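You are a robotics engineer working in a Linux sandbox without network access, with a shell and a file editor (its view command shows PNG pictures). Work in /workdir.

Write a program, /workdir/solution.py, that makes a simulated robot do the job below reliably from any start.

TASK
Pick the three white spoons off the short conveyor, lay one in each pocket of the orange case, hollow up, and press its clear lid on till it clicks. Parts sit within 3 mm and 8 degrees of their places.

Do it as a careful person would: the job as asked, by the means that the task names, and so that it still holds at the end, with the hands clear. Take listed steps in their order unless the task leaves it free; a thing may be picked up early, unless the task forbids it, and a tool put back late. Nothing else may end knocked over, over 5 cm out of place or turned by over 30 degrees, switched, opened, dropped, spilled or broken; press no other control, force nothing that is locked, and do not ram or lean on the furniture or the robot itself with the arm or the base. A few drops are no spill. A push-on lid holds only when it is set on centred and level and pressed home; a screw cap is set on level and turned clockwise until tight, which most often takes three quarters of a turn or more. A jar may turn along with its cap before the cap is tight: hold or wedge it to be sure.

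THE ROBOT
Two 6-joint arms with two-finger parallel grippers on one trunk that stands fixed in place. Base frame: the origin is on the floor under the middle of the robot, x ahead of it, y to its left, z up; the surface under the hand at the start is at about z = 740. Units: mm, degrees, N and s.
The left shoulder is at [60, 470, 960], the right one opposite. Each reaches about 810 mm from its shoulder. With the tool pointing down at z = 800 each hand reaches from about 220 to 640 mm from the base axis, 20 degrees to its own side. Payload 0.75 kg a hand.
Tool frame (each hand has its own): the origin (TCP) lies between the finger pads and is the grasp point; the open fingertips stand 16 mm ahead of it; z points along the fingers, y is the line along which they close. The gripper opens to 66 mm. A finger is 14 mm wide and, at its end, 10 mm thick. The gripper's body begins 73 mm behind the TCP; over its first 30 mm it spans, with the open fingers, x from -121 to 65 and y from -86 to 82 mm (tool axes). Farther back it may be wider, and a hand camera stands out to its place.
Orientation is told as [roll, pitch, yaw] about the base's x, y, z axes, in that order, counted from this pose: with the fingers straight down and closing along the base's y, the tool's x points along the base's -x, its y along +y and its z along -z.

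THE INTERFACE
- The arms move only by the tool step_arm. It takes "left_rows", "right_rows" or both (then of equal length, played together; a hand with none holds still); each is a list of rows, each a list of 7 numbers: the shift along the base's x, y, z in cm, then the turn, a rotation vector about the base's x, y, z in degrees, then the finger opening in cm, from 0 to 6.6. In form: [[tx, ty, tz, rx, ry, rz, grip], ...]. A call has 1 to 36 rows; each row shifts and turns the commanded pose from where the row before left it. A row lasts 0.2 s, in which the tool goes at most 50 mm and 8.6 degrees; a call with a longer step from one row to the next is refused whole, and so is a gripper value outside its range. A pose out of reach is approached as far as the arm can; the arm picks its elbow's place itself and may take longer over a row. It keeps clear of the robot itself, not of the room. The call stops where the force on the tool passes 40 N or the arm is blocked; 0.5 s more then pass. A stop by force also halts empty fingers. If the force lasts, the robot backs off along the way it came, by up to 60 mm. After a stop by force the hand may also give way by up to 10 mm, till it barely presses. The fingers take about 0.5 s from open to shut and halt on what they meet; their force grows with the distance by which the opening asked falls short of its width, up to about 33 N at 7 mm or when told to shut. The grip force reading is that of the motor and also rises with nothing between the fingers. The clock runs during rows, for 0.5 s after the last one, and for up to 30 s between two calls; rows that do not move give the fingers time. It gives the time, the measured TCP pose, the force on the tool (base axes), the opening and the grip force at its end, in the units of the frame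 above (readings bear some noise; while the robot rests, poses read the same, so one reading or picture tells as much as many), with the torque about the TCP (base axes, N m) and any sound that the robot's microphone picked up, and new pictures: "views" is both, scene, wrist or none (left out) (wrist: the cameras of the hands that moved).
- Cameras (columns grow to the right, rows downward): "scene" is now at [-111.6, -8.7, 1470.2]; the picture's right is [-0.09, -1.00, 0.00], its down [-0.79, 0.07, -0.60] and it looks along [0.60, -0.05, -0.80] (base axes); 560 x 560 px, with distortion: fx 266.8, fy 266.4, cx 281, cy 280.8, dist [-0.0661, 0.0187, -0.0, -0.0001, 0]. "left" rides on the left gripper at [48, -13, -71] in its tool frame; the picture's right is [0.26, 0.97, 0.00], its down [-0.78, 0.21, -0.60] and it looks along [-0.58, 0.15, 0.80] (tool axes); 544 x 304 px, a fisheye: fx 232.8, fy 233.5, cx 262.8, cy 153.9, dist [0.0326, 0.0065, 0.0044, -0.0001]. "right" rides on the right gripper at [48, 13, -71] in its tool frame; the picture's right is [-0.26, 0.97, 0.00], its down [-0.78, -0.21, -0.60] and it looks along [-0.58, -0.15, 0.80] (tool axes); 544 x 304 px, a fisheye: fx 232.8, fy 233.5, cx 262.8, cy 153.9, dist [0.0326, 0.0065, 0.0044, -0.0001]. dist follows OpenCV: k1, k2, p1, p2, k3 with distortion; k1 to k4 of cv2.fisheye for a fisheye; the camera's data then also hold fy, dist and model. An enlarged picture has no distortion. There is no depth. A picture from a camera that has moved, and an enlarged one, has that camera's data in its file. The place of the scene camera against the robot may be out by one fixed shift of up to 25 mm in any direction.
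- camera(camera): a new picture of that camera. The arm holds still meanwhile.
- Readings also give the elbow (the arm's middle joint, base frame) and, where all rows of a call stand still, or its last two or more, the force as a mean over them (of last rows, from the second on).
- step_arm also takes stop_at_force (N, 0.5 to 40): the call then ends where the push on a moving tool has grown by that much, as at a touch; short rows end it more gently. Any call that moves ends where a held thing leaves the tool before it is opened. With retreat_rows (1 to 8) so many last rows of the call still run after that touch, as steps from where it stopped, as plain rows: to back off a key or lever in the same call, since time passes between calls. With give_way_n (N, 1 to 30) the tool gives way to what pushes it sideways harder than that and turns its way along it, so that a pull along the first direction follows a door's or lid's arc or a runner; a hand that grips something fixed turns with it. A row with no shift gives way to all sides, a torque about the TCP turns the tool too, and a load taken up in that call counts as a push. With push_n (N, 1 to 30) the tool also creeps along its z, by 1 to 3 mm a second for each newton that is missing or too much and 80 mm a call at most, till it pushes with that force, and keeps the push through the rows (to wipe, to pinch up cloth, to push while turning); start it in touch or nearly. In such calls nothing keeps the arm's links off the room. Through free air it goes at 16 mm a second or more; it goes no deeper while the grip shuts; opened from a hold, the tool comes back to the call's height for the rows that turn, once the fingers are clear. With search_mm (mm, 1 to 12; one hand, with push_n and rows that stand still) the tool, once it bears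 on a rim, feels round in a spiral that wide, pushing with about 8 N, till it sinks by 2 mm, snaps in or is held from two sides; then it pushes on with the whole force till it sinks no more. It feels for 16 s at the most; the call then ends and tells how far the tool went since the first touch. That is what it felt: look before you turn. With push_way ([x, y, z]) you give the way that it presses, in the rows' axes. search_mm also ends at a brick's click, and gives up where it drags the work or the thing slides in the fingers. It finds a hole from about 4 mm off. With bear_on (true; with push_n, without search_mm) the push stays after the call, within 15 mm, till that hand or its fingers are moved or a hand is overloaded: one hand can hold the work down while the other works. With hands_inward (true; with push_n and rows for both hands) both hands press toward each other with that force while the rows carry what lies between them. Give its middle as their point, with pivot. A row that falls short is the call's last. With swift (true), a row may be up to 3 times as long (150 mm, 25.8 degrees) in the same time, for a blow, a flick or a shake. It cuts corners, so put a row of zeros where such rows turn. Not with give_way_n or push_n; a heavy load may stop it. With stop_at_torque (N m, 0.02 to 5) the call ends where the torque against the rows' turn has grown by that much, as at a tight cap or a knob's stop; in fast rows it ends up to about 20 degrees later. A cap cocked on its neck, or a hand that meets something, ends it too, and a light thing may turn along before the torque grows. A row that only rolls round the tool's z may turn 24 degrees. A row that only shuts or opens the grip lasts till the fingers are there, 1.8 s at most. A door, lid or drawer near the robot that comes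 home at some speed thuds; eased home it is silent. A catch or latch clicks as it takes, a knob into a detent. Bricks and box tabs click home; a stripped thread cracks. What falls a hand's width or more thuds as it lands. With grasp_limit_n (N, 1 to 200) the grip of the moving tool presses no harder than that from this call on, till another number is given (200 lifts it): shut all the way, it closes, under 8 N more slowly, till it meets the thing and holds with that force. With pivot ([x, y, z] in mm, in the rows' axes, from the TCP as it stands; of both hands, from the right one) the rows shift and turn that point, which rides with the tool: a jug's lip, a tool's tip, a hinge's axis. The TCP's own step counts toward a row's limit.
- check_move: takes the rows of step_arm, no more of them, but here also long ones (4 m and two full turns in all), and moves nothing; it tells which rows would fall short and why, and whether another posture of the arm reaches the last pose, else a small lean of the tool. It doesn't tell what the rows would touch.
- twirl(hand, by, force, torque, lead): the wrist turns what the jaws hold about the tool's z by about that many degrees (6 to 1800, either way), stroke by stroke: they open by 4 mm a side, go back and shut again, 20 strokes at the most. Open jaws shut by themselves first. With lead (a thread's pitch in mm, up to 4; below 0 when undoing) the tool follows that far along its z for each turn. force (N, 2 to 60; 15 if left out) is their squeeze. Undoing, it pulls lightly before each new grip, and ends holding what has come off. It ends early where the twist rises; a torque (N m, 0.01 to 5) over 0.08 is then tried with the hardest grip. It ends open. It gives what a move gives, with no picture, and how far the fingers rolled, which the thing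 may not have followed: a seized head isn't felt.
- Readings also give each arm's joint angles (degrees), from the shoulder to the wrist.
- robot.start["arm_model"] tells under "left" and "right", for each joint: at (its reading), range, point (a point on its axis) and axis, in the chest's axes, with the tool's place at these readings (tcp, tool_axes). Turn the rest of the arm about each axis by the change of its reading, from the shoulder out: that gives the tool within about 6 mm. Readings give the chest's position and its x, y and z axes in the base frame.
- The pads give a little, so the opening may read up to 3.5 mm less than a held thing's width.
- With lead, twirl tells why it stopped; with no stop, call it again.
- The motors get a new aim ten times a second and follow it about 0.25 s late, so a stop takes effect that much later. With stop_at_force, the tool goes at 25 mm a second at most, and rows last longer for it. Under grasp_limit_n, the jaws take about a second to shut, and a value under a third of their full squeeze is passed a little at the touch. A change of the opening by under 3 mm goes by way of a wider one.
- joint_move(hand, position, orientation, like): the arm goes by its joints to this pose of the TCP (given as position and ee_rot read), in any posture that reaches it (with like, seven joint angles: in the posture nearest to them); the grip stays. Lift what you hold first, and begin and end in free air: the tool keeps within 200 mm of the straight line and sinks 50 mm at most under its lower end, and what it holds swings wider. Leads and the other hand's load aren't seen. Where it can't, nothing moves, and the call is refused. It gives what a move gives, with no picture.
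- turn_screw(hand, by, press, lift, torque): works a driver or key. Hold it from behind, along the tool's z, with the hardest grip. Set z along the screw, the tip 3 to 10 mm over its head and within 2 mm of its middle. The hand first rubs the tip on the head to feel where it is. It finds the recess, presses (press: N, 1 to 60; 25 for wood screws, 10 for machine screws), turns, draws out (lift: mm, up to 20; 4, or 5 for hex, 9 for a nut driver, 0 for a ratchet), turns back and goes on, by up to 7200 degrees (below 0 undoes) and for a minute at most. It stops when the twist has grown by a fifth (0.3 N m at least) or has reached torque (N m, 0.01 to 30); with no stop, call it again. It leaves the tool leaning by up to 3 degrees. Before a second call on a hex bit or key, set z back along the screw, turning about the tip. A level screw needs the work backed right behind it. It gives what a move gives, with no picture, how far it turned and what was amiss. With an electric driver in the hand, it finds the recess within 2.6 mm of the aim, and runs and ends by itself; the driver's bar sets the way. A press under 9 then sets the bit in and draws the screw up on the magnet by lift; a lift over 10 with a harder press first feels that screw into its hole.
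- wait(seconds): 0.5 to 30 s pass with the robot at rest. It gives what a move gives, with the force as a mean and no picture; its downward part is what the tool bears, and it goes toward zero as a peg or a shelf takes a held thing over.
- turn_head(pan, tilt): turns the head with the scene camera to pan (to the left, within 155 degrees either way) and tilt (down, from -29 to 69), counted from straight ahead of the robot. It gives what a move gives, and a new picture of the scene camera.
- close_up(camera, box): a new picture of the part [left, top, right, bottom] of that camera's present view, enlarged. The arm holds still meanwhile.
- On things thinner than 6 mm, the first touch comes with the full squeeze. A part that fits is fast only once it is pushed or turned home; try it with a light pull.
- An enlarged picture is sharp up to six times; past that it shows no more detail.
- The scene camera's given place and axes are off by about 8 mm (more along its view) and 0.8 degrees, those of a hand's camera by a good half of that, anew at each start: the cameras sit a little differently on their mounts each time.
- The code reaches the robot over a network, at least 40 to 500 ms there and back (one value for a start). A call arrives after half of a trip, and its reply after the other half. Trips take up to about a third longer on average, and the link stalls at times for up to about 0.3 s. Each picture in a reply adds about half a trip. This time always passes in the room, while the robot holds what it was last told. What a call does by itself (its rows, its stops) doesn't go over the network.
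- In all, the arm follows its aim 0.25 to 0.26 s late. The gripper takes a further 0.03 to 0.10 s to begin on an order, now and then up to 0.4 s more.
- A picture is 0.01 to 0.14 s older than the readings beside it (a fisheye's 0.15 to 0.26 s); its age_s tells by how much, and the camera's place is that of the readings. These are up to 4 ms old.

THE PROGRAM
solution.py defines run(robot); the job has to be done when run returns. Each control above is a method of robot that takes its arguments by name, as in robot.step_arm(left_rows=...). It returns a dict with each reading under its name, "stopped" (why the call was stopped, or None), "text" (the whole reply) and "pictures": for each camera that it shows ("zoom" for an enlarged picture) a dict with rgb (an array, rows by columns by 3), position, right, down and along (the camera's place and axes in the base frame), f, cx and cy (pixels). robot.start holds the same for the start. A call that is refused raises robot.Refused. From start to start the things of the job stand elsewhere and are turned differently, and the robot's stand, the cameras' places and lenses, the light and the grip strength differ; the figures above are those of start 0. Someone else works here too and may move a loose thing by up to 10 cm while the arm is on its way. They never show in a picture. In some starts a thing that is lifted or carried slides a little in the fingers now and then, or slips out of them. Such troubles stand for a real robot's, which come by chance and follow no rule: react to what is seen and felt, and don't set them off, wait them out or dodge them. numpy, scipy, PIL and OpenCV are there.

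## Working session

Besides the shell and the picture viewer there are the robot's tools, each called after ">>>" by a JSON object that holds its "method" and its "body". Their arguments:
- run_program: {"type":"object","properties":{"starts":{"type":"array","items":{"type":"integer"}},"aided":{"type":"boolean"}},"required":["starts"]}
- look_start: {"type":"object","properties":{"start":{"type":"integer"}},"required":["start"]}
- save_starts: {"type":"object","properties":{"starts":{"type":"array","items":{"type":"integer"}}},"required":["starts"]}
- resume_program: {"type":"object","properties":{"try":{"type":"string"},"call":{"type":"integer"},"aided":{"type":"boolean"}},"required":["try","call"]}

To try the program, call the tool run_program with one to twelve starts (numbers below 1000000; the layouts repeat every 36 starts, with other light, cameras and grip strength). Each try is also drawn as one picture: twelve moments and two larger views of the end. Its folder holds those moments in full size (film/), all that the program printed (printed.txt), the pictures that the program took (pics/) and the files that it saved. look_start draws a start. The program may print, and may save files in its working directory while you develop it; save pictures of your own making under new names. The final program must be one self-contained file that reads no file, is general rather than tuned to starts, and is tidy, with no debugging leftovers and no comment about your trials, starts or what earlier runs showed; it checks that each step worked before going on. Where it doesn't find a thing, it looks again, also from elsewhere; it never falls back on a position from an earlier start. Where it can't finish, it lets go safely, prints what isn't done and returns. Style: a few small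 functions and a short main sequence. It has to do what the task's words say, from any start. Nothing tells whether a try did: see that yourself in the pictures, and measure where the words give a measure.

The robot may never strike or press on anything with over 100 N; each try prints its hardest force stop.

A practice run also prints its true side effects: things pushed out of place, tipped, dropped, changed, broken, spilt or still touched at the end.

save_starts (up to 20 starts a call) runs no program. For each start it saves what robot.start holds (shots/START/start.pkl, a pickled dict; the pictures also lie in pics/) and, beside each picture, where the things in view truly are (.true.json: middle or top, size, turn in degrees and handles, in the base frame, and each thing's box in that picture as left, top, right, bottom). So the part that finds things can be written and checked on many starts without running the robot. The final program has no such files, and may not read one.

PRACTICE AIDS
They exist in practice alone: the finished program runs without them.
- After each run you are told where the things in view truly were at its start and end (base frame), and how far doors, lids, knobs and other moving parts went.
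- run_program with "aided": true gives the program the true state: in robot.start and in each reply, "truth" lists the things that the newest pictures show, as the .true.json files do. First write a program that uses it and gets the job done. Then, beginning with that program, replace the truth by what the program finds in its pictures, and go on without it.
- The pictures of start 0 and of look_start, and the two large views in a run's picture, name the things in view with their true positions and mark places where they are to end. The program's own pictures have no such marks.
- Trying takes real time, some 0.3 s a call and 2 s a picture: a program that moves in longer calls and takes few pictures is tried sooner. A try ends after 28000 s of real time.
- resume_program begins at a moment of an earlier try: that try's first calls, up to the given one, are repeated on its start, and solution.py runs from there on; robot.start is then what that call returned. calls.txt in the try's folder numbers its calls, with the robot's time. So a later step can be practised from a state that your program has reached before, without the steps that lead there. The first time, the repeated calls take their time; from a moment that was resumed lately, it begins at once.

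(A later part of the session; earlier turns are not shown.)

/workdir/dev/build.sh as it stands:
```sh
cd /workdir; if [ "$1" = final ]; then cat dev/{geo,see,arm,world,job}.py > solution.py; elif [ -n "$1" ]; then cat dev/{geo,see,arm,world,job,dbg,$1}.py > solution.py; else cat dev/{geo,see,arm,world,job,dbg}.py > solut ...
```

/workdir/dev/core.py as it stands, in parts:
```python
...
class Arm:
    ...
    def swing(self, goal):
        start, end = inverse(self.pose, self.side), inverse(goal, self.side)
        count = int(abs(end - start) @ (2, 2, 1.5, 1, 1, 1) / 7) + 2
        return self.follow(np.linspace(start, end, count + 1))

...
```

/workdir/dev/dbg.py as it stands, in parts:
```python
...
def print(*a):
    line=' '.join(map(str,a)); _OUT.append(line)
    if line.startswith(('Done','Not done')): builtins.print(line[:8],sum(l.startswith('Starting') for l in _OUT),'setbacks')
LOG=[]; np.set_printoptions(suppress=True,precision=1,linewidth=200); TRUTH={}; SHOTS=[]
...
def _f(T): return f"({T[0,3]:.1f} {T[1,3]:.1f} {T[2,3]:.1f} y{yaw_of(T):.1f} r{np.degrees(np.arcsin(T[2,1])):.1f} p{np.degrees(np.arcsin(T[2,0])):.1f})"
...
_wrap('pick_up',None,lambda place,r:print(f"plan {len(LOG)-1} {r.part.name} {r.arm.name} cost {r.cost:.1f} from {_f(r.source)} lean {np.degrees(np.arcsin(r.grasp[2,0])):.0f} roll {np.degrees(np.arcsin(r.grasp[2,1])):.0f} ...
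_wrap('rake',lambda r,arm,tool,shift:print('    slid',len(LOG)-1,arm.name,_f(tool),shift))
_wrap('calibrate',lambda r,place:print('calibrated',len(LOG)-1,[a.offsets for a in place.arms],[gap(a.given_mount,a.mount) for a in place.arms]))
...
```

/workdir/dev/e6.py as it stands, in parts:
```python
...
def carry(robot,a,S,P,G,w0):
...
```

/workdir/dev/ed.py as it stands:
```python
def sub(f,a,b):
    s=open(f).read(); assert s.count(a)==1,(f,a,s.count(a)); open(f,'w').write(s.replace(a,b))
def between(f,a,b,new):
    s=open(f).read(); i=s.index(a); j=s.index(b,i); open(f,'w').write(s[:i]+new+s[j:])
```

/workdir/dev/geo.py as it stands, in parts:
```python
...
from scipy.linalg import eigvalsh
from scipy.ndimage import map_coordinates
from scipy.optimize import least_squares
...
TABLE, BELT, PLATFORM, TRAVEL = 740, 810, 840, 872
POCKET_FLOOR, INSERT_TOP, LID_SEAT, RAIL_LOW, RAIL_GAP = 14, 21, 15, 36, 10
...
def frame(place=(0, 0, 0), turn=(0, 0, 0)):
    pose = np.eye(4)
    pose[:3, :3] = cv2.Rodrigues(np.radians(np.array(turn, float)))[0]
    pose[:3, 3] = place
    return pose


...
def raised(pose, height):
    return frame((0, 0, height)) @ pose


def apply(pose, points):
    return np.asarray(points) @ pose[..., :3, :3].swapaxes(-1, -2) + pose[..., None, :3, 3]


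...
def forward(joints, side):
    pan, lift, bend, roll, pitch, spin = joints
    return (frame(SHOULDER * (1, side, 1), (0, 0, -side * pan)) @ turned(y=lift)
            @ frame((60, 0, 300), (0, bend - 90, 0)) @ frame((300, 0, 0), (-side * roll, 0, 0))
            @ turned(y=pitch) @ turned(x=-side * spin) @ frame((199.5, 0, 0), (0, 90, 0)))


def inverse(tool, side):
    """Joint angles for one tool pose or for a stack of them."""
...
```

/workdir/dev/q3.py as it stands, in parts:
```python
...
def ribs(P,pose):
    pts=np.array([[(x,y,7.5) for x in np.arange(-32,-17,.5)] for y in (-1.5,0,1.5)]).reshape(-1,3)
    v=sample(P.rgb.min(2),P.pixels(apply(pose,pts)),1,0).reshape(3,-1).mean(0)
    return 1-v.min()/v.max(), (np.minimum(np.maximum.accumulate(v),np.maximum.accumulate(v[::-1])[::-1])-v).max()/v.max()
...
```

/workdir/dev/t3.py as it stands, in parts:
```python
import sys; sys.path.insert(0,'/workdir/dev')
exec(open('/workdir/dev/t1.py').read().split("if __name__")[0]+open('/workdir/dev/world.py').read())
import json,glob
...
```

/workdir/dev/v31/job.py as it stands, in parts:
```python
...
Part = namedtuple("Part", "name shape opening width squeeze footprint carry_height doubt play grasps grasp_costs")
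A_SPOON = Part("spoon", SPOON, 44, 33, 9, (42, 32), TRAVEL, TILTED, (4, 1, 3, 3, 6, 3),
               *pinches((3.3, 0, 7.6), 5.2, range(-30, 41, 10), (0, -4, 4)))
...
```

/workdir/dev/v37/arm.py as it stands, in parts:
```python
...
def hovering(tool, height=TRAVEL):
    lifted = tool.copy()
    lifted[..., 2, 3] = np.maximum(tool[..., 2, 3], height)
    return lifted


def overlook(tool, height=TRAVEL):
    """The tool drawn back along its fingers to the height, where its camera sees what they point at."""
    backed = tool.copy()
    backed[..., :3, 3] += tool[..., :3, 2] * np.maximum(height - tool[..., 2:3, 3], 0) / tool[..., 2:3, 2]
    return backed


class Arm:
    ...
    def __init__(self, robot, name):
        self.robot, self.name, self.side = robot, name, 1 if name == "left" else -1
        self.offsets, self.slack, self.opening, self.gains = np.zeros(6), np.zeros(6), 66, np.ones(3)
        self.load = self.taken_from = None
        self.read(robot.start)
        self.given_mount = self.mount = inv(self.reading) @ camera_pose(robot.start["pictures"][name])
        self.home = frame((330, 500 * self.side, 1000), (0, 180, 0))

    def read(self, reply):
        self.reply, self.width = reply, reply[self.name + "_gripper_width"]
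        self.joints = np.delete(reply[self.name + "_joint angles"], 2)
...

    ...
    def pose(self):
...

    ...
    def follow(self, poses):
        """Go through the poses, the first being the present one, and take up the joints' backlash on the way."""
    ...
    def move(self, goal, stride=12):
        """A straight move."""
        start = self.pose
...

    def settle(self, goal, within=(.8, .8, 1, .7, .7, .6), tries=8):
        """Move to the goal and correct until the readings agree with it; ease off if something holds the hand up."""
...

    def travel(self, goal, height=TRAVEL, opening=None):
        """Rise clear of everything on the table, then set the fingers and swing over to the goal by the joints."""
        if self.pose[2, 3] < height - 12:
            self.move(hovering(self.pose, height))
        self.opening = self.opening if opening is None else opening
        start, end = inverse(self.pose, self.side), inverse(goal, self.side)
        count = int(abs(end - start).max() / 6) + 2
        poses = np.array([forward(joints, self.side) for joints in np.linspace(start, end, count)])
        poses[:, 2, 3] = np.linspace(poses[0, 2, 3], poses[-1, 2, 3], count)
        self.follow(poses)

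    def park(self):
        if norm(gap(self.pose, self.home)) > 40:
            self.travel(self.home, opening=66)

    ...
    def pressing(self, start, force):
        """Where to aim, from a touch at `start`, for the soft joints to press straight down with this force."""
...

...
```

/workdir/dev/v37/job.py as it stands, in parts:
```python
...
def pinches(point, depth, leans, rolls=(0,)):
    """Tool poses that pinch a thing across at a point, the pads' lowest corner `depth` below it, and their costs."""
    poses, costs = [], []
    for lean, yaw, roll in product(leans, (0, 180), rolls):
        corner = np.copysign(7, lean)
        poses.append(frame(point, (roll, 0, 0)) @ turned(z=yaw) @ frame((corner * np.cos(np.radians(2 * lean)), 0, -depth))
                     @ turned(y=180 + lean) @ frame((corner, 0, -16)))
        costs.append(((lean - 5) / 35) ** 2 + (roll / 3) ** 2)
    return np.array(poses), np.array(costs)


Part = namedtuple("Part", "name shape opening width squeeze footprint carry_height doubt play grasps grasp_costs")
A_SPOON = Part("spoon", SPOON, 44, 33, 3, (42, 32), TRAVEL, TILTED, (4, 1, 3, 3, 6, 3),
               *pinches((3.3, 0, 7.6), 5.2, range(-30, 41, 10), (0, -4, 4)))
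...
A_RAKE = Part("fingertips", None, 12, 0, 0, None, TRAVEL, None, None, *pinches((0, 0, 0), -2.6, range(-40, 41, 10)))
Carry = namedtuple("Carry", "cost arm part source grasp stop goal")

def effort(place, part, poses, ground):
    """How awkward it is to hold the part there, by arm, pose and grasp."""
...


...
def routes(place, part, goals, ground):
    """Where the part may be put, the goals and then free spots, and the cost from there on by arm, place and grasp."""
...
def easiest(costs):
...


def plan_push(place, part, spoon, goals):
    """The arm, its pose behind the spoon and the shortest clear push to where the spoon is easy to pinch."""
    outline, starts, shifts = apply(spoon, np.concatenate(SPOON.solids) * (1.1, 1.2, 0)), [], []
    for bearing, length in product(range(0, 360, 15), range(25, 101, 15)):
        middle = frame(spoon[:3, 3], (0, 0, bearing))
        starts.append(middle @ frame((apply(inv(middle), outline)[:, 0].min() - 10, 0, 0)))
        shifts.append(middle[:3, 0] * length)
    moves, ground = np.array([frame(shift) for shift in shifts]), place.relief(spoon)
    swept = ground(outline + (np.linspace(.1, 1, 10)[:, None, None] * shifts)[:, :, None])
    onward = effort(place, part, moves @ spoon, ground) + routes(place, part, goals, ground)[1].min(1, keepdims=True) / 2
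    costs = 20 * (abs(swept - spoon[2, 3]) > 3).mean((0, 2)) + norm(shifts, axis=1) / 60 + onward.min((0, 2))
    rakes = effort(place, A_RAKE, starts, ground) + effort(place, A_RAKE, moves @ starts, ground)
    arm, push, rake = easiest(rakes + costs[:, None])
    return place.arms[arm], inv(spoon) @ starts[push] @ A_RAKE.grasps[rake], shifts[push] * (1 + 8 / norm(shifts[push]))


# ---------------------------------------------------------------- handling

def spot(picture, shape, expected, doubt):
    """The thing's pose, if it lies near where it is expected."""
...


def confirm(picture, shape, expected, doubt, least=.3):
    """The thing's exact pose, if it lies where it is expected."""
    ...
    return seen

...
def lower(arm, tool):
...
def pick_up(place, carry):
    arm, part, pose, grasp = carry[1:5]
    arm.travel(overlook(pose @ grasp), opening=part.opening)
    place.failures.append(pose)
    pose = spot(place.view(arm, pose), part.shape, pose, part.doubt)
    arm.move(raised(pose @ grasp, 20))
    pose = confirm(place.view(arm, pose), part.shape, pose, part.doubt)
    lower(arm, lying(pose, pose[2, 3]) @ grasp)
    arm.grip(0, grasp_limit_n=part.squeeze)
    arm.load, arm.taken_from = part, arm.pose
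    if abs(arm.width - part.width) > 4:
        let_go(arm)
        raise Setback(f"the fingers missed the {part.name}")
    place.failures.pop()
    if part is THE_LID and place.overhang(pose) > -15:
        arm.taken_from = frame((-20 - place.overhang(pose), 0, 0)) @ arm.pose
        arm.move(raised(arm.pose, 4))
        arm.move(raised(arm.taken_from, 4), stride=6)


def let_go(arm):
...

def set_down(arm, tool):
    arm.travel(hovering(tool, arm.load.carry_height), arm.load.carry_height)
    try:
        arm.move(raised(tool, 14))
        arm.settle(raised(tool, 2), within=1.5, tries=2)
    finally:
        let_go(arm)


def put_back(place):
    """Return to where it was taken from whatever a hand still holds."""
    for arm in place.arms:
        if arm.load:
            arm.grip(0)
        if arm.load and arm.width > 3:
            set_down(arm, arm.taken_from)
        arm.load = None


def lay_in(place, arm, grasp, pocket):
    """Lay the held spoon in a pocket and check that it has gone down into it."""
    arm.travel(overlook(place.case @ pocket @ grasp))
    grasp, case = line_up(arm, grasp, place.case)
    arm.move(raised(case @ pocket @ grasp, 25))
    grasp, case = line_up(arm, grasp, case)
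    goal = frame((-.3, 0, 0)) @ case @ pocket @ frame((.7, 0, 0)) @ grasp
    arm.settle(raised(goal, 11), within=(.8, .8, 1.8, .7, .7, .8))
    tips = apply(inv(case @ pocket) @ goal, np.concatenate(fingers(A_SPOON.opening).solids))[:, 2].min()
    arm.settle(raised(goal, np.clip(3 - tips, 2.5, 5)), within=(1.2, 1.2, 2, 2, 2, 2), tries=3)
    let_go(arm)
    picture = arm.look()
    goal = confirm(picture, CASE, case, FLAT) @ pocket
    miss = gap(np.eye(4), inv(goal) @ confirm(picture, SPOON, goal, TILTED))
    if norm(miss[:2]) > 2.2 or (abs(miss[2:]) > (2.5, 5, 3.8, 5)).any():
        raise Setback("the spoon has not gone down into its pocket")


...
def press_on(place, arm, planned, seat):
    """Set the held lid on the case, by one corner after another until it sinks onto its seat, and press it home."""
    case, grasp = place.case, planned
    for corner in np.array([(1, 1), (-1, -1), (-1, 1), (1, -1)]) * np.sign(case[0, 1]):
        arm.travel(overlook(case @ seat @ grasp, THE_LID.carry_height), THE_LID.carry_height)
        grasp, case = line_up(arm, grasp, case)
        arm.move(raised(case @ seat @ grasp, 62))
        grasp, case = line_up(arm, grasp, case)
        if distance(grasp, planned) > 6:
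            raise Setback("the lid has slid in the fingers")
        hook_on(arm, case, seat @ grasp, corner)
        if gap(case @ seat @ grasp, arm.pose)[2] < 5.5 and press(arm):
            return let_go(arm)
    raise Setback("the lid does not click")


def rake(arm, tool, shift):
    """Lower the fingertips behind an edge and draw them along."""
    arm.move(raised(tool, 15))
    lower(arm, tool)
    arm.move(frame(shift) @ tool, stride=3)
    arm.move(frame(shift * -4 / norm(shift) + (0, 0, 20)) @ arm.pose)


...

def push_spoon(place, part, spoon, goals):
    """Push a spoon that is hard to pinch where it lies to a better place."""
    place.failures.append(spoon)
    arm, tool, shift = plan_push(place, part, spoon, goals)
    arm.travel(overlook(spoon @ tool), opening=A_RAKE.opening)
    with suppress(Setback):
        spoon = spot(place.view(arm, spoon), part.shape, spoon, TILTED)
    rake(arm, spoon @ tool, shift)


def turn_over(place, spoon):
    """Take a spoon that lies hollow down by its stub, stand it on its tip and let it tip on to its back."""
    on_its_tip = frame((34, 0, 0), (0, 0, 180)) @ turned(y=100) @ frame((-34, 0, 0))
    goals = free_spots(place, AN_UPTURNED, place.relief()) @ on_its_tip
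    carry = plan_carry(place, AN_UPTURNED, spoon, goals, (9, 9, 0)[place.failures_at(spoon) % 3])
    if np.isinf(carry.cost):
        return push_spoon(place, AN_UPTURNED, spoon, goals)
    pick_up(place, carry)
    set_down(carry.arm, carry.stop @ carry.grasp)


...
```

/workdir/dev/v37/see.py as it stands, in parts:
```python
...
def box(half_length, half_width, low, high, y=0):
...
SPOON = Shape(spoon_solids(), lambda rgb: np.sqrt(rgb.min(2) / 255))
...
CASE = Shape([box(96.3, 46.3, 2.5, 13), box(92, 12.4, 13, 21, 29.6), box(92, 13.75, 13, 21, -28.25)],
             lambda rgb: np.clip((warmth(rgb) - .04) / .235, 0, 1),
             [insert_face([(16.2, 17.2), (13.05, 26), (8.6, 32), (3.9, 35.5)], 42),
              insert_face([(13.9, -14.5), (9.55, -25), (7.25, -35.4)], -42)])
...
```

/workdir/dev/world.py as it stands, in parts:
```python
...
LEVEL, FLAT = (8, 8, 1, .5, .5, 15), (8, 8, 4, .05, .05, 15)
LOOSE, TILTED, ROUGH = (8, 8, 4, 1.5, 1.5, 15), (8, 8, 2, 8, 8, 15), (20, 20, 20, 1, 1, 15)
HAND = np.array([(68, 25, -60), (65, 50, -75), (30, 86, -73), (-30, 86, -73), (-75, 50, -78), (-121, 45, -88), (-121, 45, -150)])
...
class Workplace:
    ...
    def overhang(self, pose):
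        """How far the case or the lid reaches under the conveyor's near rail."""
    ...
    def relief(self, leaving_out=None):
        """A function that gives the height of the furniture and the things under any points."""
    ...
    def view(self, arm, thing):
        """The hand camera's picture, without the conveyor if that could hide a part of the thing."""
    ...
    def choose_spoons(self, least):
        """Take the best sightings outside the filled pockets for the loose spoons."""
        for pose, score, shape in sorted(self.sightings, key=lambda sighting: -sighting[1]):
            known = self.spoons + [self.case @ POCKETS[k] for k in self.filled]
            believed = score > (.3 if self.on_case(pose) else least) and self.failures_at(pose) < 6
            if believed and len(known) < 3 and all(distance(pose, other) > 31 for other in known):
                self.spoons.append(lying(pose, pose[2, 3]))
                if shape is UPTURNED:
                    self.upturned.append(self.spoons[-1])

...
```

```bash
cd /workdir/dev; export OMP_NUM_THREADS=1; cat ed.py; python3 - <<'E'
from ed import *
sub('geo.py',"from scipy.ndimage import map_coordinates","from scipy.ndimage import map_coordinates, minimum_filter1d")
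between('arm.py','    def travel(self','    def park(self','''    def swing(self, start, goal):
        """Poses that lead from one to the other by the joints, the height changing evenly."""
        start, end = inverse(start, self.side), inverse(goal, self.side)
        count = int(abs(end - start).max() / 6) + 2
        poses = np.array([forward(joints, self.side) for joints in np.linspace(start, end, count)])
        poses[:, 2, 3] = np.linspace(poses[0, 2, 3], poses[-1, 2, 3], count)
        return poses

    def travel(self, goal, height=TRAVEL, opening=None):
        """Rise clear of everything on the table, then set the fingers and swing over to the goal."""
        if self.pose[2, 3] < height - 12:
            self.move(hovering(self.pose, height))
        self.opening = self.opening if opening is None else opening
        self.follow(self.swing(self.pose, goal))

''')
sub('arm.py',"self.load = self.taken_from = None","self.load = self.grasp = self.taken_from = None")
sub('world.py',"key=lambda sighting: -sighting[1]):","key=lambda seen: -seen[1] - .2 * (seen[2] is SPOON)):")
sub('world.py','"""Take the best sightings outside the filled pockets for the loose spoons."""','"""Take the best sightings outside the filled pockets for the loose spoons, preferring those that show ribs."""')
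sub('job.py',"costs.append(((lean - 5) / 35) ** 2 + (roll / 3) ** 2)","costs.append(((lean - 5) / 35) ** 2 + (roll / 3) ** 2 * (1 + (lean / 22) ** 2))")
sub('job.py','Part("spoon", SPOON, 44, 33, 3,','Part("spoon", SPOON, 44, 33, 9,')
between('job.py','def plan_push(','# ---------------------------------------------------------------- handling','''def plan_slide(place, part, spoon, goals):
    """The arm, its pose behind the spoon or else on top of it, the shortest clear shift to where the spoon is easy to
    pinch, and the force to press on it with."""
    outline, slides = apply(spoon, np.concatenate(SPOON.solids) * (1.1, 1.2, 0)), []
    for bearing, length in product(range(0, 360, 15), range(25, 101, 15)):
        middle = frame(spoon[:3, 3], (0, 0, bearing))
        shift = middle[:3, 0] * length
        slides.append((middle @ frame((apply(inv(middle), outline)[:, 0].min() - 10, 0, 0)), shift, 0))
        slides += [(raised(frame(spoon[:3, 0] * x) @ middle, 6), shift, DRAG_FORCE) for x in (-15, 3, 21)]
    starts, shifts, forces = map(np.array, zip(*slides))
    moves, ground = np.array([frame(shift) for shift in shifts]), place.relief(spoon)
    swept = ground(outline + (np.linspace(.1, 1, 10)[:, None, None] * shifts)[:, :, None])
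    onward = effort(place, part, moves @ spoon, ground) + routes(place, part, goals, ground)[1].min(1, keepdims=True) / 2
    costs = 20 * (abs(swept - spoon[2, 3]) > 3).mean((0, 2)) + norm(shifts, axis=1) / 60 + onward.min((0, 2))
    costs += (forces > 0) * (2 + norm((starts - spoon)[:, :2, 3], axis=1) / 30)
    rakes = effort(place, A_RAKE, starts, ground) + effort(place, A_RAKE, moves @ starts, ground)
    arm, k, rake = easiest(rakes + costs[:, None])
    return place.arms[arm], inv(spoon) @ starts[k] @ A_RAKE.grasps[rake], shifts[k] * (1 + 8 / norm(shifts[k])), forces[k]


''')
sub('job.py',"Carry = namedtuple(","DRAG_FORCE = 3.5\nCarry = namedtuple(")
sub('job.py',"arm.load, arm.taken_from = part, arm.pose","arm.load, arm.grasp, arm.taken_from = part, grasp, arm.pose")
between('job.py','def set_down(','def put_back(','''def bring(place, arm, tool):
    """Carry the load to above the tool pose, no higher than the things on the way need."""
    poses = arm.swing(*(hovering(pose, arm.load.carry_height) for pose in (arm.pose, tool)))
    load = apply(inv(arm.grasp), box(*arm.load.footprint, 0, 8))
    points = apply(poses, np.r_[load, HAND, HAND * (1, -1, 1)])
    spare = (points[..., 2] - np.maximum(place.relief()(points), TABLE + 24)).min(1) - 24
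    poses[:, 2, 3] -= np.maximum(minimum_filter1d(spare, 3), 0)
    arm.move(hovering(arm.pose, poses[0, 2, 3]))
    arm.follow([arm.pose, *poses[1:], hovering(tool, poses[-1, 2, 3])])


def set_down(place, arm, tool):
    bring(place, arm, tool)
    try:
        arm.move(raised(tool, 14))
        arm.settle(raised(tool, 2), within=1.5, tries=2)
    finally:
        let_go(arm)


''')
sub('job.py',"set_down(arm, arm.taken_from)","set_down(place, arm, arm.taken_from)")
sub('job.py',"    arm.travel(overlook(place.case @ pocket @ grasp))\n","    bring(place, arm, raised(place.case @ pocket @ grasp, 45))\n")
sub('job.py',"    case, grasp = place.case, planned\n","    case, grasp = place.case, planned\n    bring(place, arm, case @ seat @ grasp)\n")
between('job.py','def rake(','def turn_over(','''def rake(arm, tool, shift, force):
    """Lower the fingertips behind an edge, or press them on a top with a force, and draw them along."""
    arm.move(raised(tool, 15))
    lower(arm, tool)
    aims = [frame(shift * part) @ arm.pressing(tool, force) for part in np.linspace(0, 1, int(norm(shift) / 3) + 2)]
    arm.follow([arm.pose, *aims])
    arm.follow([aims[-1], frame(shift * -4 / norm(shift) + (0, 0, 20)) @ arm.pose])


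def draw_case_out(place):
    """Slide the case from under the conveyor's rail: by its channel, or else by friction on the top of a block."""
    end, side = np.sign(place.case[0, :2])
    holds = [((30 * end, 1.4, POCKET_FLOOR), 0, 0)]
    holds += [((x * end, y * side, INSERT_TOP - 2), DRAG_FORCE, 2 + abs(x - 10) / 40)
              for x, y in product((-85, -30, 30, 85), (-28, -36))]
    points, forces, costs = map(np.array, zip(*holds))
    holds = np.array([frame(point, (0, 0, 90)) for point in points])
    arm, k, grasp = easiest(effort(place, A_RAKE, place.case @ holds, place.relief()) + costs[:, None])
    arm, tool = place.arms[arm], holds[k] @ A_RAKE.grasps[grasp]
    arm.travel(overlook(place.case @ tool), opening=0)
    case = confirm(place.view(arm, place.case), CASE, place.case, FLAT)
    length = min(14 + (place.overhang(case) + RAIL_GAP + 4) / 1.3, 45 if forces[k] else 80)
    rake(arm, case @ tool, case[:3, 1] * -side * length, forces[k])


def slide_spoon(place, part, spoon, goals):
    """Slide a spoon that is hard to pinch where it lies to a better place."""
    place.failures.append(spoon)
    arm, tool, shift, force = plan_slide(place, part, spoon, goals)
    arm.travel(overlook(spoon @ tool), opening=A_RAKE.opening)
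    with suppress(Setback):
        spoon = spot(place.view(arm, spoon), part.shape, spoon, TILTED)
    rake(arm, spoon @ tool, shift, force)


''')
s=open('job.py').read().replace('push_spoon','slide_spoon').replace('set_down(carry.arm,','set_down(place, carry.arm,'); open('job.py','w').write(s)
sub('dbg.py',"lambda r,arm,tool,shift:print('    slid',len(LOG)-1,arm.name,_f(tool),shift)","lambda r,arm,tool,shift,force:print('    slid',len(LOG)-1,arm.name,_f(tool),shift,force)")
E
grep -n "push_spoon\|plan_push\|set_down\|rake(" *.py | grep -v "^job\|^core" | cut -c1-150; cat stress.py flip.py; bash build.sh
```

```text
def sub(f,a,b):
    s=open(f).read(); assert s.count(a)==1,(f,a,s.count(a)); open(f,'w').write(s.replace(a,b))
def between(f,a,b,new):
    s=open(f).read(); i=s.index(a); j=s.index(b,i); open(f,'w').write(s[:i]+new+s[j:])
flip.py:13:            c=min(cs,key=lambda c:c.cost); print('REHEARSE'); _todo[0]-=c.goal is not None; pick_up(place,c); set_down(c.arm,c.stop@c.grasp
p1.py:8:    try: print(plan_push(p,s)[2])
t9.py:27:            a,G,sh=plan_push(p,p.spoons[0],goals); o.append(f'SLIDE {a.name[0]} {desc(0,G)} {COST:.1f} {f(p.spoons[0])} {sh[:2].round()}'); p
# practice only: open the fingers over the case to rehearse the recovery
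_lay=lay_in; _rng=[None]; _left=[3]
def lay_in(place,arm,grasp,pocket):
    if _rng[0] is None: _rng[0]=np.random.default_rng(int(abs(LOG[0][2]['left_position'][0])*100+abs(LOG[0][2]['right_ft_force'][0])*10))
    r=_rng[0]
    if _left[0] and r.random()<.6:
        _left[0]-=1
        T=frame((*r.uniform(-28,28,2),0))@place.case@pocket@turned(z=r.uniform(-25,25))@grasp
        arm.travel(hovering(T)); print('    rehearsed drop',len(LOG)-1); arm.grip(44); arm.load=None
        raise Setback('rehearsal')
    _lay(place,arm,grasp,pocket)
def close_case(place):
    print('Done spoons'); raise SystemExit
_run2=run
def run(robot):
    try: _run2(robot)
    except SystemExit: pass
# practice only: first turn the spoons hollow down, to rehearse turning them back
_adv=advance; _todo=[2]
_UP=A_SPOON._replace(carry_height=900)
def advance(place):
    if not place.calibrated: calibrate(place)
    if _todo[0]:
        put_back(place); place.survey()
        goals=free_spots(place,AN_UPTURNED,place.relief())@frame((34,0,0),(0,0,180))@turned(y=105)@frame((-34,0,-8))
        cs=[plan_carry(place,_UP,s,goals) for s in place.spoons if not any(s is u for u in place.upturned)]
        cs=[c for c in cs if np.isfinite(c.cost)]
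        if not cs: _todo[0]=0
        if cs:
            c=min(cs,key=lambda c:c.cost); print('REHEARSE'); _todo[0]-=c.goal is not None; pick_up(place,c); set_down(c.arm,c.stop@c.grasp)
        return False
    return _adv(place)
def fill_a_pocket(place):
    print('Done turning'); raise SystemExit
def draw_case_out(place): fill_a_pocket(place)
_run2=run
def run(robot):
    try: _run2(robot)
    except SystemExit: pass
1144 solution.py
```

```bash
cd /workdir/dev; python3 - <<'E'
from ed import *
sub('job.py',"box(*arm.load.footprint, 0, 8))","box(*np.add(arm.load.footprint, 10), 0, 8))")
sub('flip.py',"set_down(c.arm,","set_down(place,c.arm,")
sub('stress.py',"arm.travel(hovering(T));","bring(place,arm,raised(T,45));")
E
bash build.sh
```

```text
1144 solution.py
```

>>> {"method": "run_program", "body": {"starts": [50,79,84,57,88,89,90,91], "aided": true}}

```text
start 50: the program ran to its end; ended at 600 s after 217 calls; force stops 0; side effects: none; picture: runs/041_start50/film.png
truly, at the start (base frame, mm): spoon case middle [360.0, 139.0, 750.0], turned -69.0 degrees; long spoon middle [514.0, 183.0, 814.0], turned 45.0 degrees; long spoon middle [537.0, -12.0, 814.0], turned -112.0 degrees; long spoon middle [493.0, -126.0, 814.0], turned -178.0 degrees; case lid middle [345.0, -172.0, 757.0], turned -118.0 degrees; long scorched spoon middle [500.0, -200.0, 814.0], turned -160.0 degrees; long scorched spoon middle [505.0, 95.0, 814.0], turned 38.0 degrees
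truly, at the end (base frame, mm): spoon case middle [337.0, 134.0, 750.0], turned -77.0 degrees; long spoon middle [324.0, 191.0, 758.0], turned 12.0 degrees; long spoon middle [351.0, 76.0, 758.0], turned 13.0 degrees; long spoon middle [338.0, 134.0, 758.0], turned 13.0 degrees; case lid middle [337.0, 134.0, 771.0], turned -77.0 degrees; door lever middle [672.0, 661.0, 1021.0], turned to -0.0 degrees (shut 0.0, open 40.0); long scorched spoon middle [500.0, -200.0, 814.0], turned -160.0 degrees
truly, parts that move: door lever turns from 0 (shut) to 40 (open) degrees: -0 at the start, -0 to -0 on the way, -0 at the end
Done: th 0 setbacks

start 79: the program ran to its end; ended at 504 s after 201 calls; force stops 0; side effects: none; picture: runs/041_start79/film.png
truly, at the start (base frame, mm): spoon case middle [385.0, -81.0, 750.0], turned 100.0 degrees; long spoon middle [500.0, 72.0, 814.0], turned -169.0 degrees; long spoon middle [505.0, -105.0, 814.0], turned -47.0 degrees; long spoon middle [500.0, -201.0, 814.0], turned -70.0 degrees; case lid middle [343.0, -326.0, 757.0], turned 75.0 degrees; long scorched spoon middle [505.0, -5.0, 814.0], turned 38.0 degrees; long scorched spoon middle [500.0, -300.0, 814.0], turned -160.0 degrees
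truly, at the end (base frame, mm): spoon case middle [354.0, -82.0, 750.0], turned 89.0 degrees; long spoon middle [355.0, -22.0, 758.0], turned -178.0 degrees; long spoon middle [353.0, -81.0, 758.0], turned 179.0 degrees; long spoon middle [353.0, -142.0, 758.0], turned 179.0 degrees; case lid middle [354.0, -82.0, 771.0], turned 89.0 degrees; long scorched spoon middle [500.0, -300.0, 814.0], turned -160.0 degrees; door lever middle [672.0, 562.0, 1021.0], turned to -0.0 degrees (shut 0.0, open 40.0)
truly, parts that move: door lever turns from 0 (shut) to 40 (open) degrees: -0 at the start, -0 to -0 on the way, -0 at the end
Done: th 1 setbacks

start 84: the program ran to its end; ended at 701 s after 215 calls; force stops 1, the hardest at 47 N; side effects: none; picture: runs/041_start84/film.png
truly, at the start (base frame, mm): spoon case middle [357.0, 11.0, 750.0], turned 62.0 degrees; long spoon middle [498.0, 157.0, 814.0], turned 75.0 degrees; long spoon middle [487.0, -38.0, 814.0], turned 161.0 degrees; long spoon middle [500.0, -168.0, 814.0], turned -78.0 degrees; case lid middle [355.0, -288.0, 757.0], turned -61.0 degrees; long scorched spoon middle [505.0, 45.0, 814.0], turned 38.0 degrees; long scorched spoon middle [500.0, -250.0, 814.0], turned -160.0 degrees
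truly, at the end (base frame, mm): spoon case middle [332.0, 28.0, 750.0], turned 73.0 degrees; long spoon middle [351.0, 85.0, 758.0], turned 163.0 degrees; long spoon middle [333.0, 26.0, 758.0], turned 163.0 degrees; long spoon middle [315.0, -31.0, 758.0], turned 163.0 degrees; case lid middle [332.0, 28.0, 771.0], turned -107.0 degrees; door lever middle [672.0, 612.0, 1021.0], turned to -0.0 degrees (shut 0.0, open 40.0); long scorched spoon middle [500.0, -250.0, 814.0], turned -160.0 degrees
truly, parts that move: door lever turns from 0 (shut) to 40 (open) degrees: -0 at the start, -0 to -0 on the way, -0 at the end
Done: th 3 setbacks

start 57: the program ran to its end; ended at 555 s after 193 calls; force stops 0; side effects: none; picture: runs/041_start57/film.png
truly, at the start (base frame, mm): spoon case middle [411.0, 73.0, 750.0], turned -92.0 degrees; long spoon middle [542.0, 193.0, 814.0], turned 46.0 degrees; long spoon middle [547.0, -66.0, 814.0], turned 95.0 degrees; long spoon middle [542.0, -167.0, 814.0], turned 49.0 degrees; case lid middle [394.0, -161.0, 757.0], turned -82.0 degrees; long scorched spoon middle [550.0, -250.0, 814.0], turned -160.0 degrees; long scorched spoon middle [555.0, 45.0, 814.0], turned 38.0 degrees
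truly, at the end (base frame, mm): spoon case middle [399.0, 79.0, 750.0], turned -89.0 degrees; long spoon middle [399.0, 140.0, 758.0], turned 0.0 degrees; long spoon middle [400.0, 79.0, 758.0], turned 0.0 degrees; long spoon middle [401.0, 19.0, 758.0], turned 0.0 degrees; case lid middle [399.0, 79.0, 771.0], turned 90.0 degrees; long scorched spoon middle [550.0, -250.0, 814.0], turned -160.0 degrees; door lever middle [722.0, 611.0, 1021.0], turned to -0.0 degrees (shut 0.0, open 40.0)
truly, parts that move: door lever turns from 0 (shut) to 40 (open) degrees: -0 at the start, -0 to -0 on the way, -0 at the end
Done: th 1 setbacks

start 88: the program ran to its end; ended at 4153 s after 841 calls; force stops 1, the hardest at 40 N; side effects: none; picture: runs/041_start88/film.png
truly, at the start (base frame, mm): spoon case middle [352.0, 81.0, 750.0], turned -91.0 degrees; long spoon middle [503.0, 139.0, 814.0], turned -26.0 degrees; long spoon middle [512.0, -65.0, 814.0], turned -53.0 degrees; long spoon middle [522.0, -170.0, 814.0], turned 38.0 degrees; case lid middle [357.0, -156.0, 757.0], turned -112.0 degrees; long scorched spoon middle [500.0, -250.0, 814.0], turned -160.0 degrees; long scorched spoon middle [505.0, 45.0, 814.0], turned 38.0 degrees
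truly, at the end (base frame, mm): spoon case middle [283.0, 106.0, 750.0], turned -128.0 degrees; long spoon middle [321.0, 153.0, 758.0], turned -39.0 degrees; long spoon middle [285.0, 105.0, 758.0], turned -39.0 degrees; long spoon middle [249.0, 58.0, 758.0], turned -38.0 degrees; case lid middle [283.0, 106.0, 771.0], turned -128.0 degrees; long scorched spoon middle [500.0, -250.0, 814.0], turned -160.0 degrees; door lever middle [672.0, 611.0, 1021.0], turned to -0.0 degrees (shut 0.0, open 40.0)
truly, parts that move: door lever turns from 0 (shut) to 40 (open) degrees: -0 at the start, -0 to -0 on the way, -0 at the end
Done: th 30 setbacks

start 89: the program ran to its end; ended at 576 s after 216 calls; force stops 0; side effects: none; picture: runs/041_start89/film.png
truly, at the start (base frame, mm): spoon case middle [376.0, 184.0, 750.0], turned -89.0 degrees; long spoon middle [579.0, 283.0, 814.0], turned -153.0 degrees; long spoon middle [556.0, 16.0, 814.0], turned 163.0 degrees; long spoon middle [525.0, -69.0, 814.0], turned 53.0 degrees; case lid middle [419.0, -64.0, 757.0], turned -98.0 degrees; long scorched spoon middle [555.0, 145.0, 814.0], turned 38.0 degrees; wipe tray middle [430.0, -1045.0, 757.0], turned -90.0 degrees
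truly, at the end (base frame, mm): spoon case middle [370.0, 189.0, 750.0], turned -88.0 degrees; long spoon middle [369.0, 249.0, 758.0], turned 2.0 degrees; long spoon middle [372.0, 128.0, 758.0], turned 2.0 degrees; long spoon middle [371.0, 187.0, 758.0], turned 1.0 degrees; case lid middle [370.0, 189.0, 771.0], turned -88.0 degrees; door lever middle [722.0, 711.0, 1021.0], turned to -0.0 degrees (shut 0.0, open 40.0)
truly, parts that move: door lever turns from 0 (shut) to 40 (open) degrees: -0 at the start, -0 to -0 on the way, -0 at the end
Done: th 0 setbacks

start 90: the program ran to its end; ended at 588 s after 219 calls; force stops 0; side effects: none; picture: runs/041_start90/film.png
truly, at the start (base frame, mm): spoon case middle [401.0, 23.0, 750.0], turned -79.0 degrees; long spoon middle [541.0, 143.0, 814.0], turned 172.0 degrees; long spoon middle [545.0, -42.0, 814.0], turned -72.0 degrees; long spoon middle [556.0, -132.0, 814.0], turned 149.0 degrees; case lid middle [371.0, -226.0, 757.0], turned -92.0 degrees; long scorched spoon middle [555.0, 45.0, 814.0], turned 38.0 degrees; long scorched spoon middle [550.0, -250.0, 814.0], turned -160.0 degrees
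truly, at the end (base frame, mm): spoon case middle [389.0, 25.0, 750.0], turned -81.0 degrees; long spoon middle [381.0, 85.0, 758.0], turned 11.0 degrees; long spoon middle [390.0, 25.0, 758.0], turned 8.0 degrees; long spoon middle [398.0, -33.0, 758.0], turned 9.0 degrees; case lid middle [389.0, 25.0, 771.0], turned -81.0 degrees; long scorched spoon middle [550.0, -250.0, 814.0], turned -160.0 degrees; door lever middle [722.0, 611.0, 1021.0], turned to -0.0 degrees (shut 0.0, open 40.0)
truly, parts that move: door lever turns from 0 (shut) to 40 (open) degrees: -0 at the start, -0 to -0 on the way, -0 at the end
Done: th 0 setbacks

start 91: the program ran to its end; ended at 369 s after 155 calls; force stops 0; side effects: none; picture: runs/041_start91/film.png
truly, at the start (base frame, mm): spoon case middle [332.0, 89.0, 750.0], turned -78.0 degrees; long spoon middle [512.0, 189.0, 814.0], turned -93.0 degrees; long spoon middle [486.0, 1.0, 814.0], turned 140.0 degrees; long spoon middle [491.0, -96.0, 814.0], turned -69.0 degrees; case lid middle [327.0, -129.0, 757.0], turned 90.0 degrees; long scorched spoon middle [500.0, -200.0, 814.0], turned -160.0 degrees; long scorched spoon middle [505.0, 95.0, 814.0], turned 38.0 degrees
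truly, at the end (base frame, mm): spoon case middle [326.0, 92.0, 750.0], turned -78.0 degrees; long spoon middle [314.0, 151.0, 758.0], turned 11.0 degrees; long spoon middle [327.0, 91.0, 758.0], turned 12.0 degrees; long spoon middle [339.0, 34.0, 758.0], turned 13.0 degrees; case lid middle [326.0, 92.0, 771.0], turned 102.0 degrees; door lever middle [672.0, 662.0, 1021.0], turned to -0.0 degrees (shut 0.0, open 40.0); long scorched spoon middle [500.0, -200.0, 814.0], turned -160.0 degrees
truly, parts that move: door lever turns from 0 (shut) to 40 (open) degrees: -0 at the start, -0 to -0 on the way, -0 at the end
Done: th 0 setbacks
```

```bash
cd /workdir/dev; python3 j.py 041 | cut -c1-220
```

```text
041_start50 Done: th  [+1.5 +0.2 z758 y-1 t0] [-0.3 +0.6 z758 y0 t0] [+0.2 +1.0 z758 y0 t0] lid z771 case moved 24 -8
041_start57 Done: th  [-1.0 +1.1 z758 y-1 t0] [+0.0 +1.0 z758 y-1 t0] [+0.0 +1.0 z758 y-1 t0] lid z771 case moved 13 3
      a thing does not look as expected | 159 FAILED confirm case lid expected (385.9 -162.1 740.2 y97.3 r0.0 p0.0) last (385.9 -162.1 740.2 y97.3 r0.0 p0.0) 0.00 true [372.0, -255.0, 757.0] y
041_start79 Done: th  [+0.0 +0.0 z758 y3 t0] [+1.0 +1.0 z758 y0 t0] [-0.0 -0.0 z758 y0 t0] lid z771 case moved 31 -11
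      the spoon has not gone down into its pocket | 80 long spoon (362.6 -143.1 753.9 y179.2 r-1.5 p-1.2) d [-2.4  1.   0.5  0.2] 0.88 true [356.0, -145.0, 758.0] y179.0 t0
041_start84 Done: th  [+0.1 -1.5 z758 y0 t0] [-1.6 -1.5 z758 y0 t0] [-1.4 -1.0 z758 y0 t0] lid z771 case moved 30 11
      a thing does not look as expected | 155 FAILED confirm case lid expected (357.1 -286.0 740.4 y119.8 r0.0 p0.0) last (357.1 -286.0 740.4 y119.8 r0.0 p0.0) 0.00 true [378.0, -358.0, 757.0]
      the lid has slid in the fingers | 175 spoon case (335.8 26.0 736.8 y73.9 r-0.0 p-0.0) d [0.2 0.5 0.4 0.1] 0.45 true [334.0, 23.0, 750.0] y74.0 t0
      # 181 604.7 stopped in row 2 (right hand): the force on the tool passed its limit at 47 N (the reading
      stopped in row 2 (right hand): the force on t | # 181 604.7 stopped in row 2 (right hand): the force on the tool passed its limit at 47 N (the reading
041_start88 Done: th  [-0.4 +1.0 z758 y-1 t0] [-0.4 +2.2 z758 y-1 t0] [-1.2 +2.8 z758 y0 t0] lid z771 case moved 73 -37
      a thing is no longer where it was | 69 FAILED spot long spoon expected (518.0 -169.6 809.9 y37.6 r0.0 p0.0) last (492.4 -140.0 809.9 y16.6 r0.1 p-0.8) 0.04 true [470.0, -156.0, 814.0] y4
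      # 119 393.3 stopped in row 11 (left hand): the held thing left the tool; the commanded pose is now the
      stopped in row 11 (left hand): the held thing | # 119 393.3 stopped in row 11 (left hand): the held thing left the tool; the commanded pose is now the
      no hand reaches the thing that has to be slid | survey 124 400.7 case (353.2 80.0 740.1 y-91.3 r0.0 p0.1) lid (355.9 -154.9 740.0 y68.4 r-0.0 p-0.0) [] {0, 2} tilts [((428.0, 32.0, 751.0), 167)]
      something holds the fingers up | settle 143 3 [ 1.8 -1.5  6.2 -0.4 -0.2 -0.1] [4.7, -6.7, -2.6]
      no hand reaches the thing that has to be slid | survey 149 561.3 case (351.7 80.5 740.0 y-91.8 r0.0 p0.1) lid (355.9 -154.9 740.0 y68.3 r-0.0 p-0.0) [(425, 26, 740, 162)] {0, 2} tilts [((433.0, 28.0
      no hand reaches the thing that has to be slid | survey 152 561.3 case (351.7 80.5 740.0 y-91.8 r0.0 p0.1) lid (355.9 -154.9 740.0 y68.3 r-0.0 p-0.0) [(425, 26, 740, 162)] {0, 2} tilts [((433.0, 28.0
      no hand reaches the thing that has to be slid | survey 155 561.3 case (351.7 80.5 740.0 y-91.8 r0.0 p0.1) lid (355.9 -154.9 740.0 y68.3 r-0.0 p-0.0) [(425, 26, 740, 162)] {0, 2} tilts [((433.0, 28.0
      no hand reaches the thing that has to be slid | survey 158 561.3 case (351.7 80.5 740.0 y-91.8 r0.0 p0.1) lid (355.9 -154.9 740.0 y68.4 r-0.0 p-0.0) [(425, 26, 740, 162)] {0, 2} tilts [((433.0, 28.0
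      no hand reaches the thing that has to be slid | survey 161 561.3 case (351.7 80.5 740.0 y-91.8 r0.0 p0.1) lid (355.9 -154.9 740.0 y68.3 r-0.0 p-0.0) [(425, 26, 740, 162)] {0, 2} tilts [((433.0, 28.0
      # 178 816.0 stopped in row 3 (left hand): the force on the tool passed its limit at 40 N (the readings
      stopped in row 3 (left hand): the force on th | # 178 816.0 stopped in row 3 (left hand): the force on the tool passed its limit at 40 N (the readings
      a thing is no longer where it was | 217 FAILED spot long spoon expected (424.5 27.6 810.0 y-85.3 r0.0 p0.0) last (429.0 59.3 810.0 y-99.6 r-0.1 p-0.3) 0.06 true [433.0, 28.0, 744.0] y162
      a thing is no longer where it was | 284 FAILED spot long spoon expected (426.2 26.8 810.0 y-81.6 r0.0 p0.0) last (424.5 30.2 809.9 y-102.8 r-0.5 p-0.3) 0.07 true [433.0, 28.0, 744.0] y16
      a thing is no longer where it was | 301 FAILED spot long spoon expected (437.2 268.0 810.3 y77.6 r0.0 p0.0) last (447.4 251.2 810.2 y98.1 r0.2 p-0.9) 0.13 true [324.0, 146.0, 758.0] y-37
      a thing is no longer where it was | 317 FAILED spot long spoon expected (438.3 267.2 810.3 y76.6 r0.0 p0.0) last (449.3 251.9 810.2 y98.9 r-0.1 p-0.3) 0.18 true [324.0, 146.0, 758.0] y-3
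      a thing is no longer where it was | 333 FAILED spot long spoon expected (429.2 -119.2 810.1 y-93.0 r0.0 p-0.0) last (440.0 -113.1 810.2 y-77.8 r0.1 p-3.2) 0.07 true [433.0, 28.0, 744.0] 
      a thing is no longer where it was | 372 FAILED spot long spoon expected (426.2 118.0 810.0 y86.5 r0.0 p0.0) last (432.8 91.6 810.0 y100.4 r-0.2 p-0.5) 0.04 true [433.0, 28.0, 744.0] y162
      a thing is no longer where it was | 389 FAILED spot long spoon expected (421.2 -217.8 810.0 y-91.8 r0.0 p-0.0) last (351.0 -76.4 757.1 y-7.5 r0.3 p0.2) 0.08 true [433.0, 28.0, 744.0] y16
      a thing is no longer where it was | 405 FAILED spot long spoon expected (425.9 -33.8 809.9 y84.7 r0.0 p0.0) last (351.0 -78.8 757.0 y-8.4 r-0.0 p0.2) 0.03 true [433.0, 28.0, 744.0] y162.
      a thing is no longer where it was | 421 FAILED spot long spoon expected (439.3 247.8 810.0 y159.9 r0.0 p0.0) last (467.0 243.6 810.0 y159.7 r-0.4 p-0.5) 0.12 true [324.0, 146.0, 758.0] y
      a thing is no longer where it was | 460 FAILED spot long spoon expected (439.4 248.9 810.1 y-12.1 r0.0 p0.0) last (463.1 269.8 810.1 y-20.3 r-0.1 p0.2) 0.06 true [324.0, 146.0, 758.0] y-
      a thing is no longer where it was | 477 FAILED spot long spoon expected (426.0 29.5 810.0 y-81.8 r0.0 p0.0) last (426.6 61.5 809.9 y-94.4 r-0.3 p-0.9) 0.04 true [433.0, 28.0, 744.0] y162
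      a thing is no longer where it was | 493 FAILED spot long spoon expected (428.7 -117.8 810.1 y-93.1 r0.0 p-0.0) last (439.2 -140.0 810.2 y-79.7 r-0.2 p-0.7) 0.04 true [433.0, 28.0, 744.0]
      a thing is no longer where it was | 509 FAILED spot long spoon expected (424.6 31.4 810.1 y-82.1 r0.0 p0.0) last (320.6 -226.0 757.0 y-38.6 r0.1 p0.0) 0.03 true [433.0, 28.0, 744.0] y162
      a thing is no longer where it was | 549 FAILED spot long spoon expected (438.3 279.7 810.1 y10.0 r0.0 p0.0) last (439.2 264.3 810.0 y20.4 r-0.2 p0.4) 0.04 true [324.0, 146.0, 758.0] y-37
      a thing is no longer where it was | 565 FAILED spot long spoon expected (424.6 124.2 810.0 y88.9 r0.0 p0.0) last (425.1 148.9 809.9 y102.1 r1.0 p0.4) 0.18 true [324.0, 146.0, 758.0] y-37
      # 611 3463.5 stopped in row 9 (left hand): the held thing left the tool; the commanded pose is now the
      stopped in row 9 (left hand): the held thing  | # 611 3463.5 stopped in row 9 (left hand): the held thing left the tool; the commanded pose is now the
      # 661 3647.8 stopped in row 4 (left hand): the held thing left the tool; the commanded pose is now the
      stopped in row 4 (left hand): the held thing  | # 661 3647.8 stopped in row 4 (left hand): the held thing left the tool; the commanded pose is now the
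      # 694 3763.5 stopped in row 4 (left hand): the held thing left the tool; the commanded pose is now the
      stopped in row 4 (left hand): the held thing  | # 694 3763.5 stopped in row 4 (left hand): the held thing left the tool; the commanded pose is now the
      # 709 3812.5 stopped in row 3 (left hand): the held thing left the tool; the commanded pose is now the
      stopped in row 3 (left hand): the held thing  | # 709 3812.5 stopped in row 3 (left hand): the held thing left the tool; the commanded pose is now the
      the lid has slid in the fingers | 801 spoon case (287.4 99.9 737.6 y-128.4 r-0.1 p0.2) d [-0.3 -0.1  0.6  0. ] 0.54 true [286.0, 99.0, 750.0] y-128.0 t0
041_start89 Done: th  [+0.0 +1.1 z758 y0 t0] [+1.0 -0.1 z758 y0 t0] [+2.0 +0.9 z758 y-1 t0] lid z771 case moved 8 1
041_start90 Done: th  [-0.5 +1.5 z758 y2 t0] [+0.2 +1.0 z758 y-1 t0] [-1.3 -0.2 z758 y0 t0] lid z771 case moved 12 -2
041_start91 Done: th  [-0.2 +0.5 z758 y-1 t0] [+1.2 +0.8 z758 y0 t0] [-0.6 +0.7 z758 y1 t0] lid z771 case moved 7 0
```

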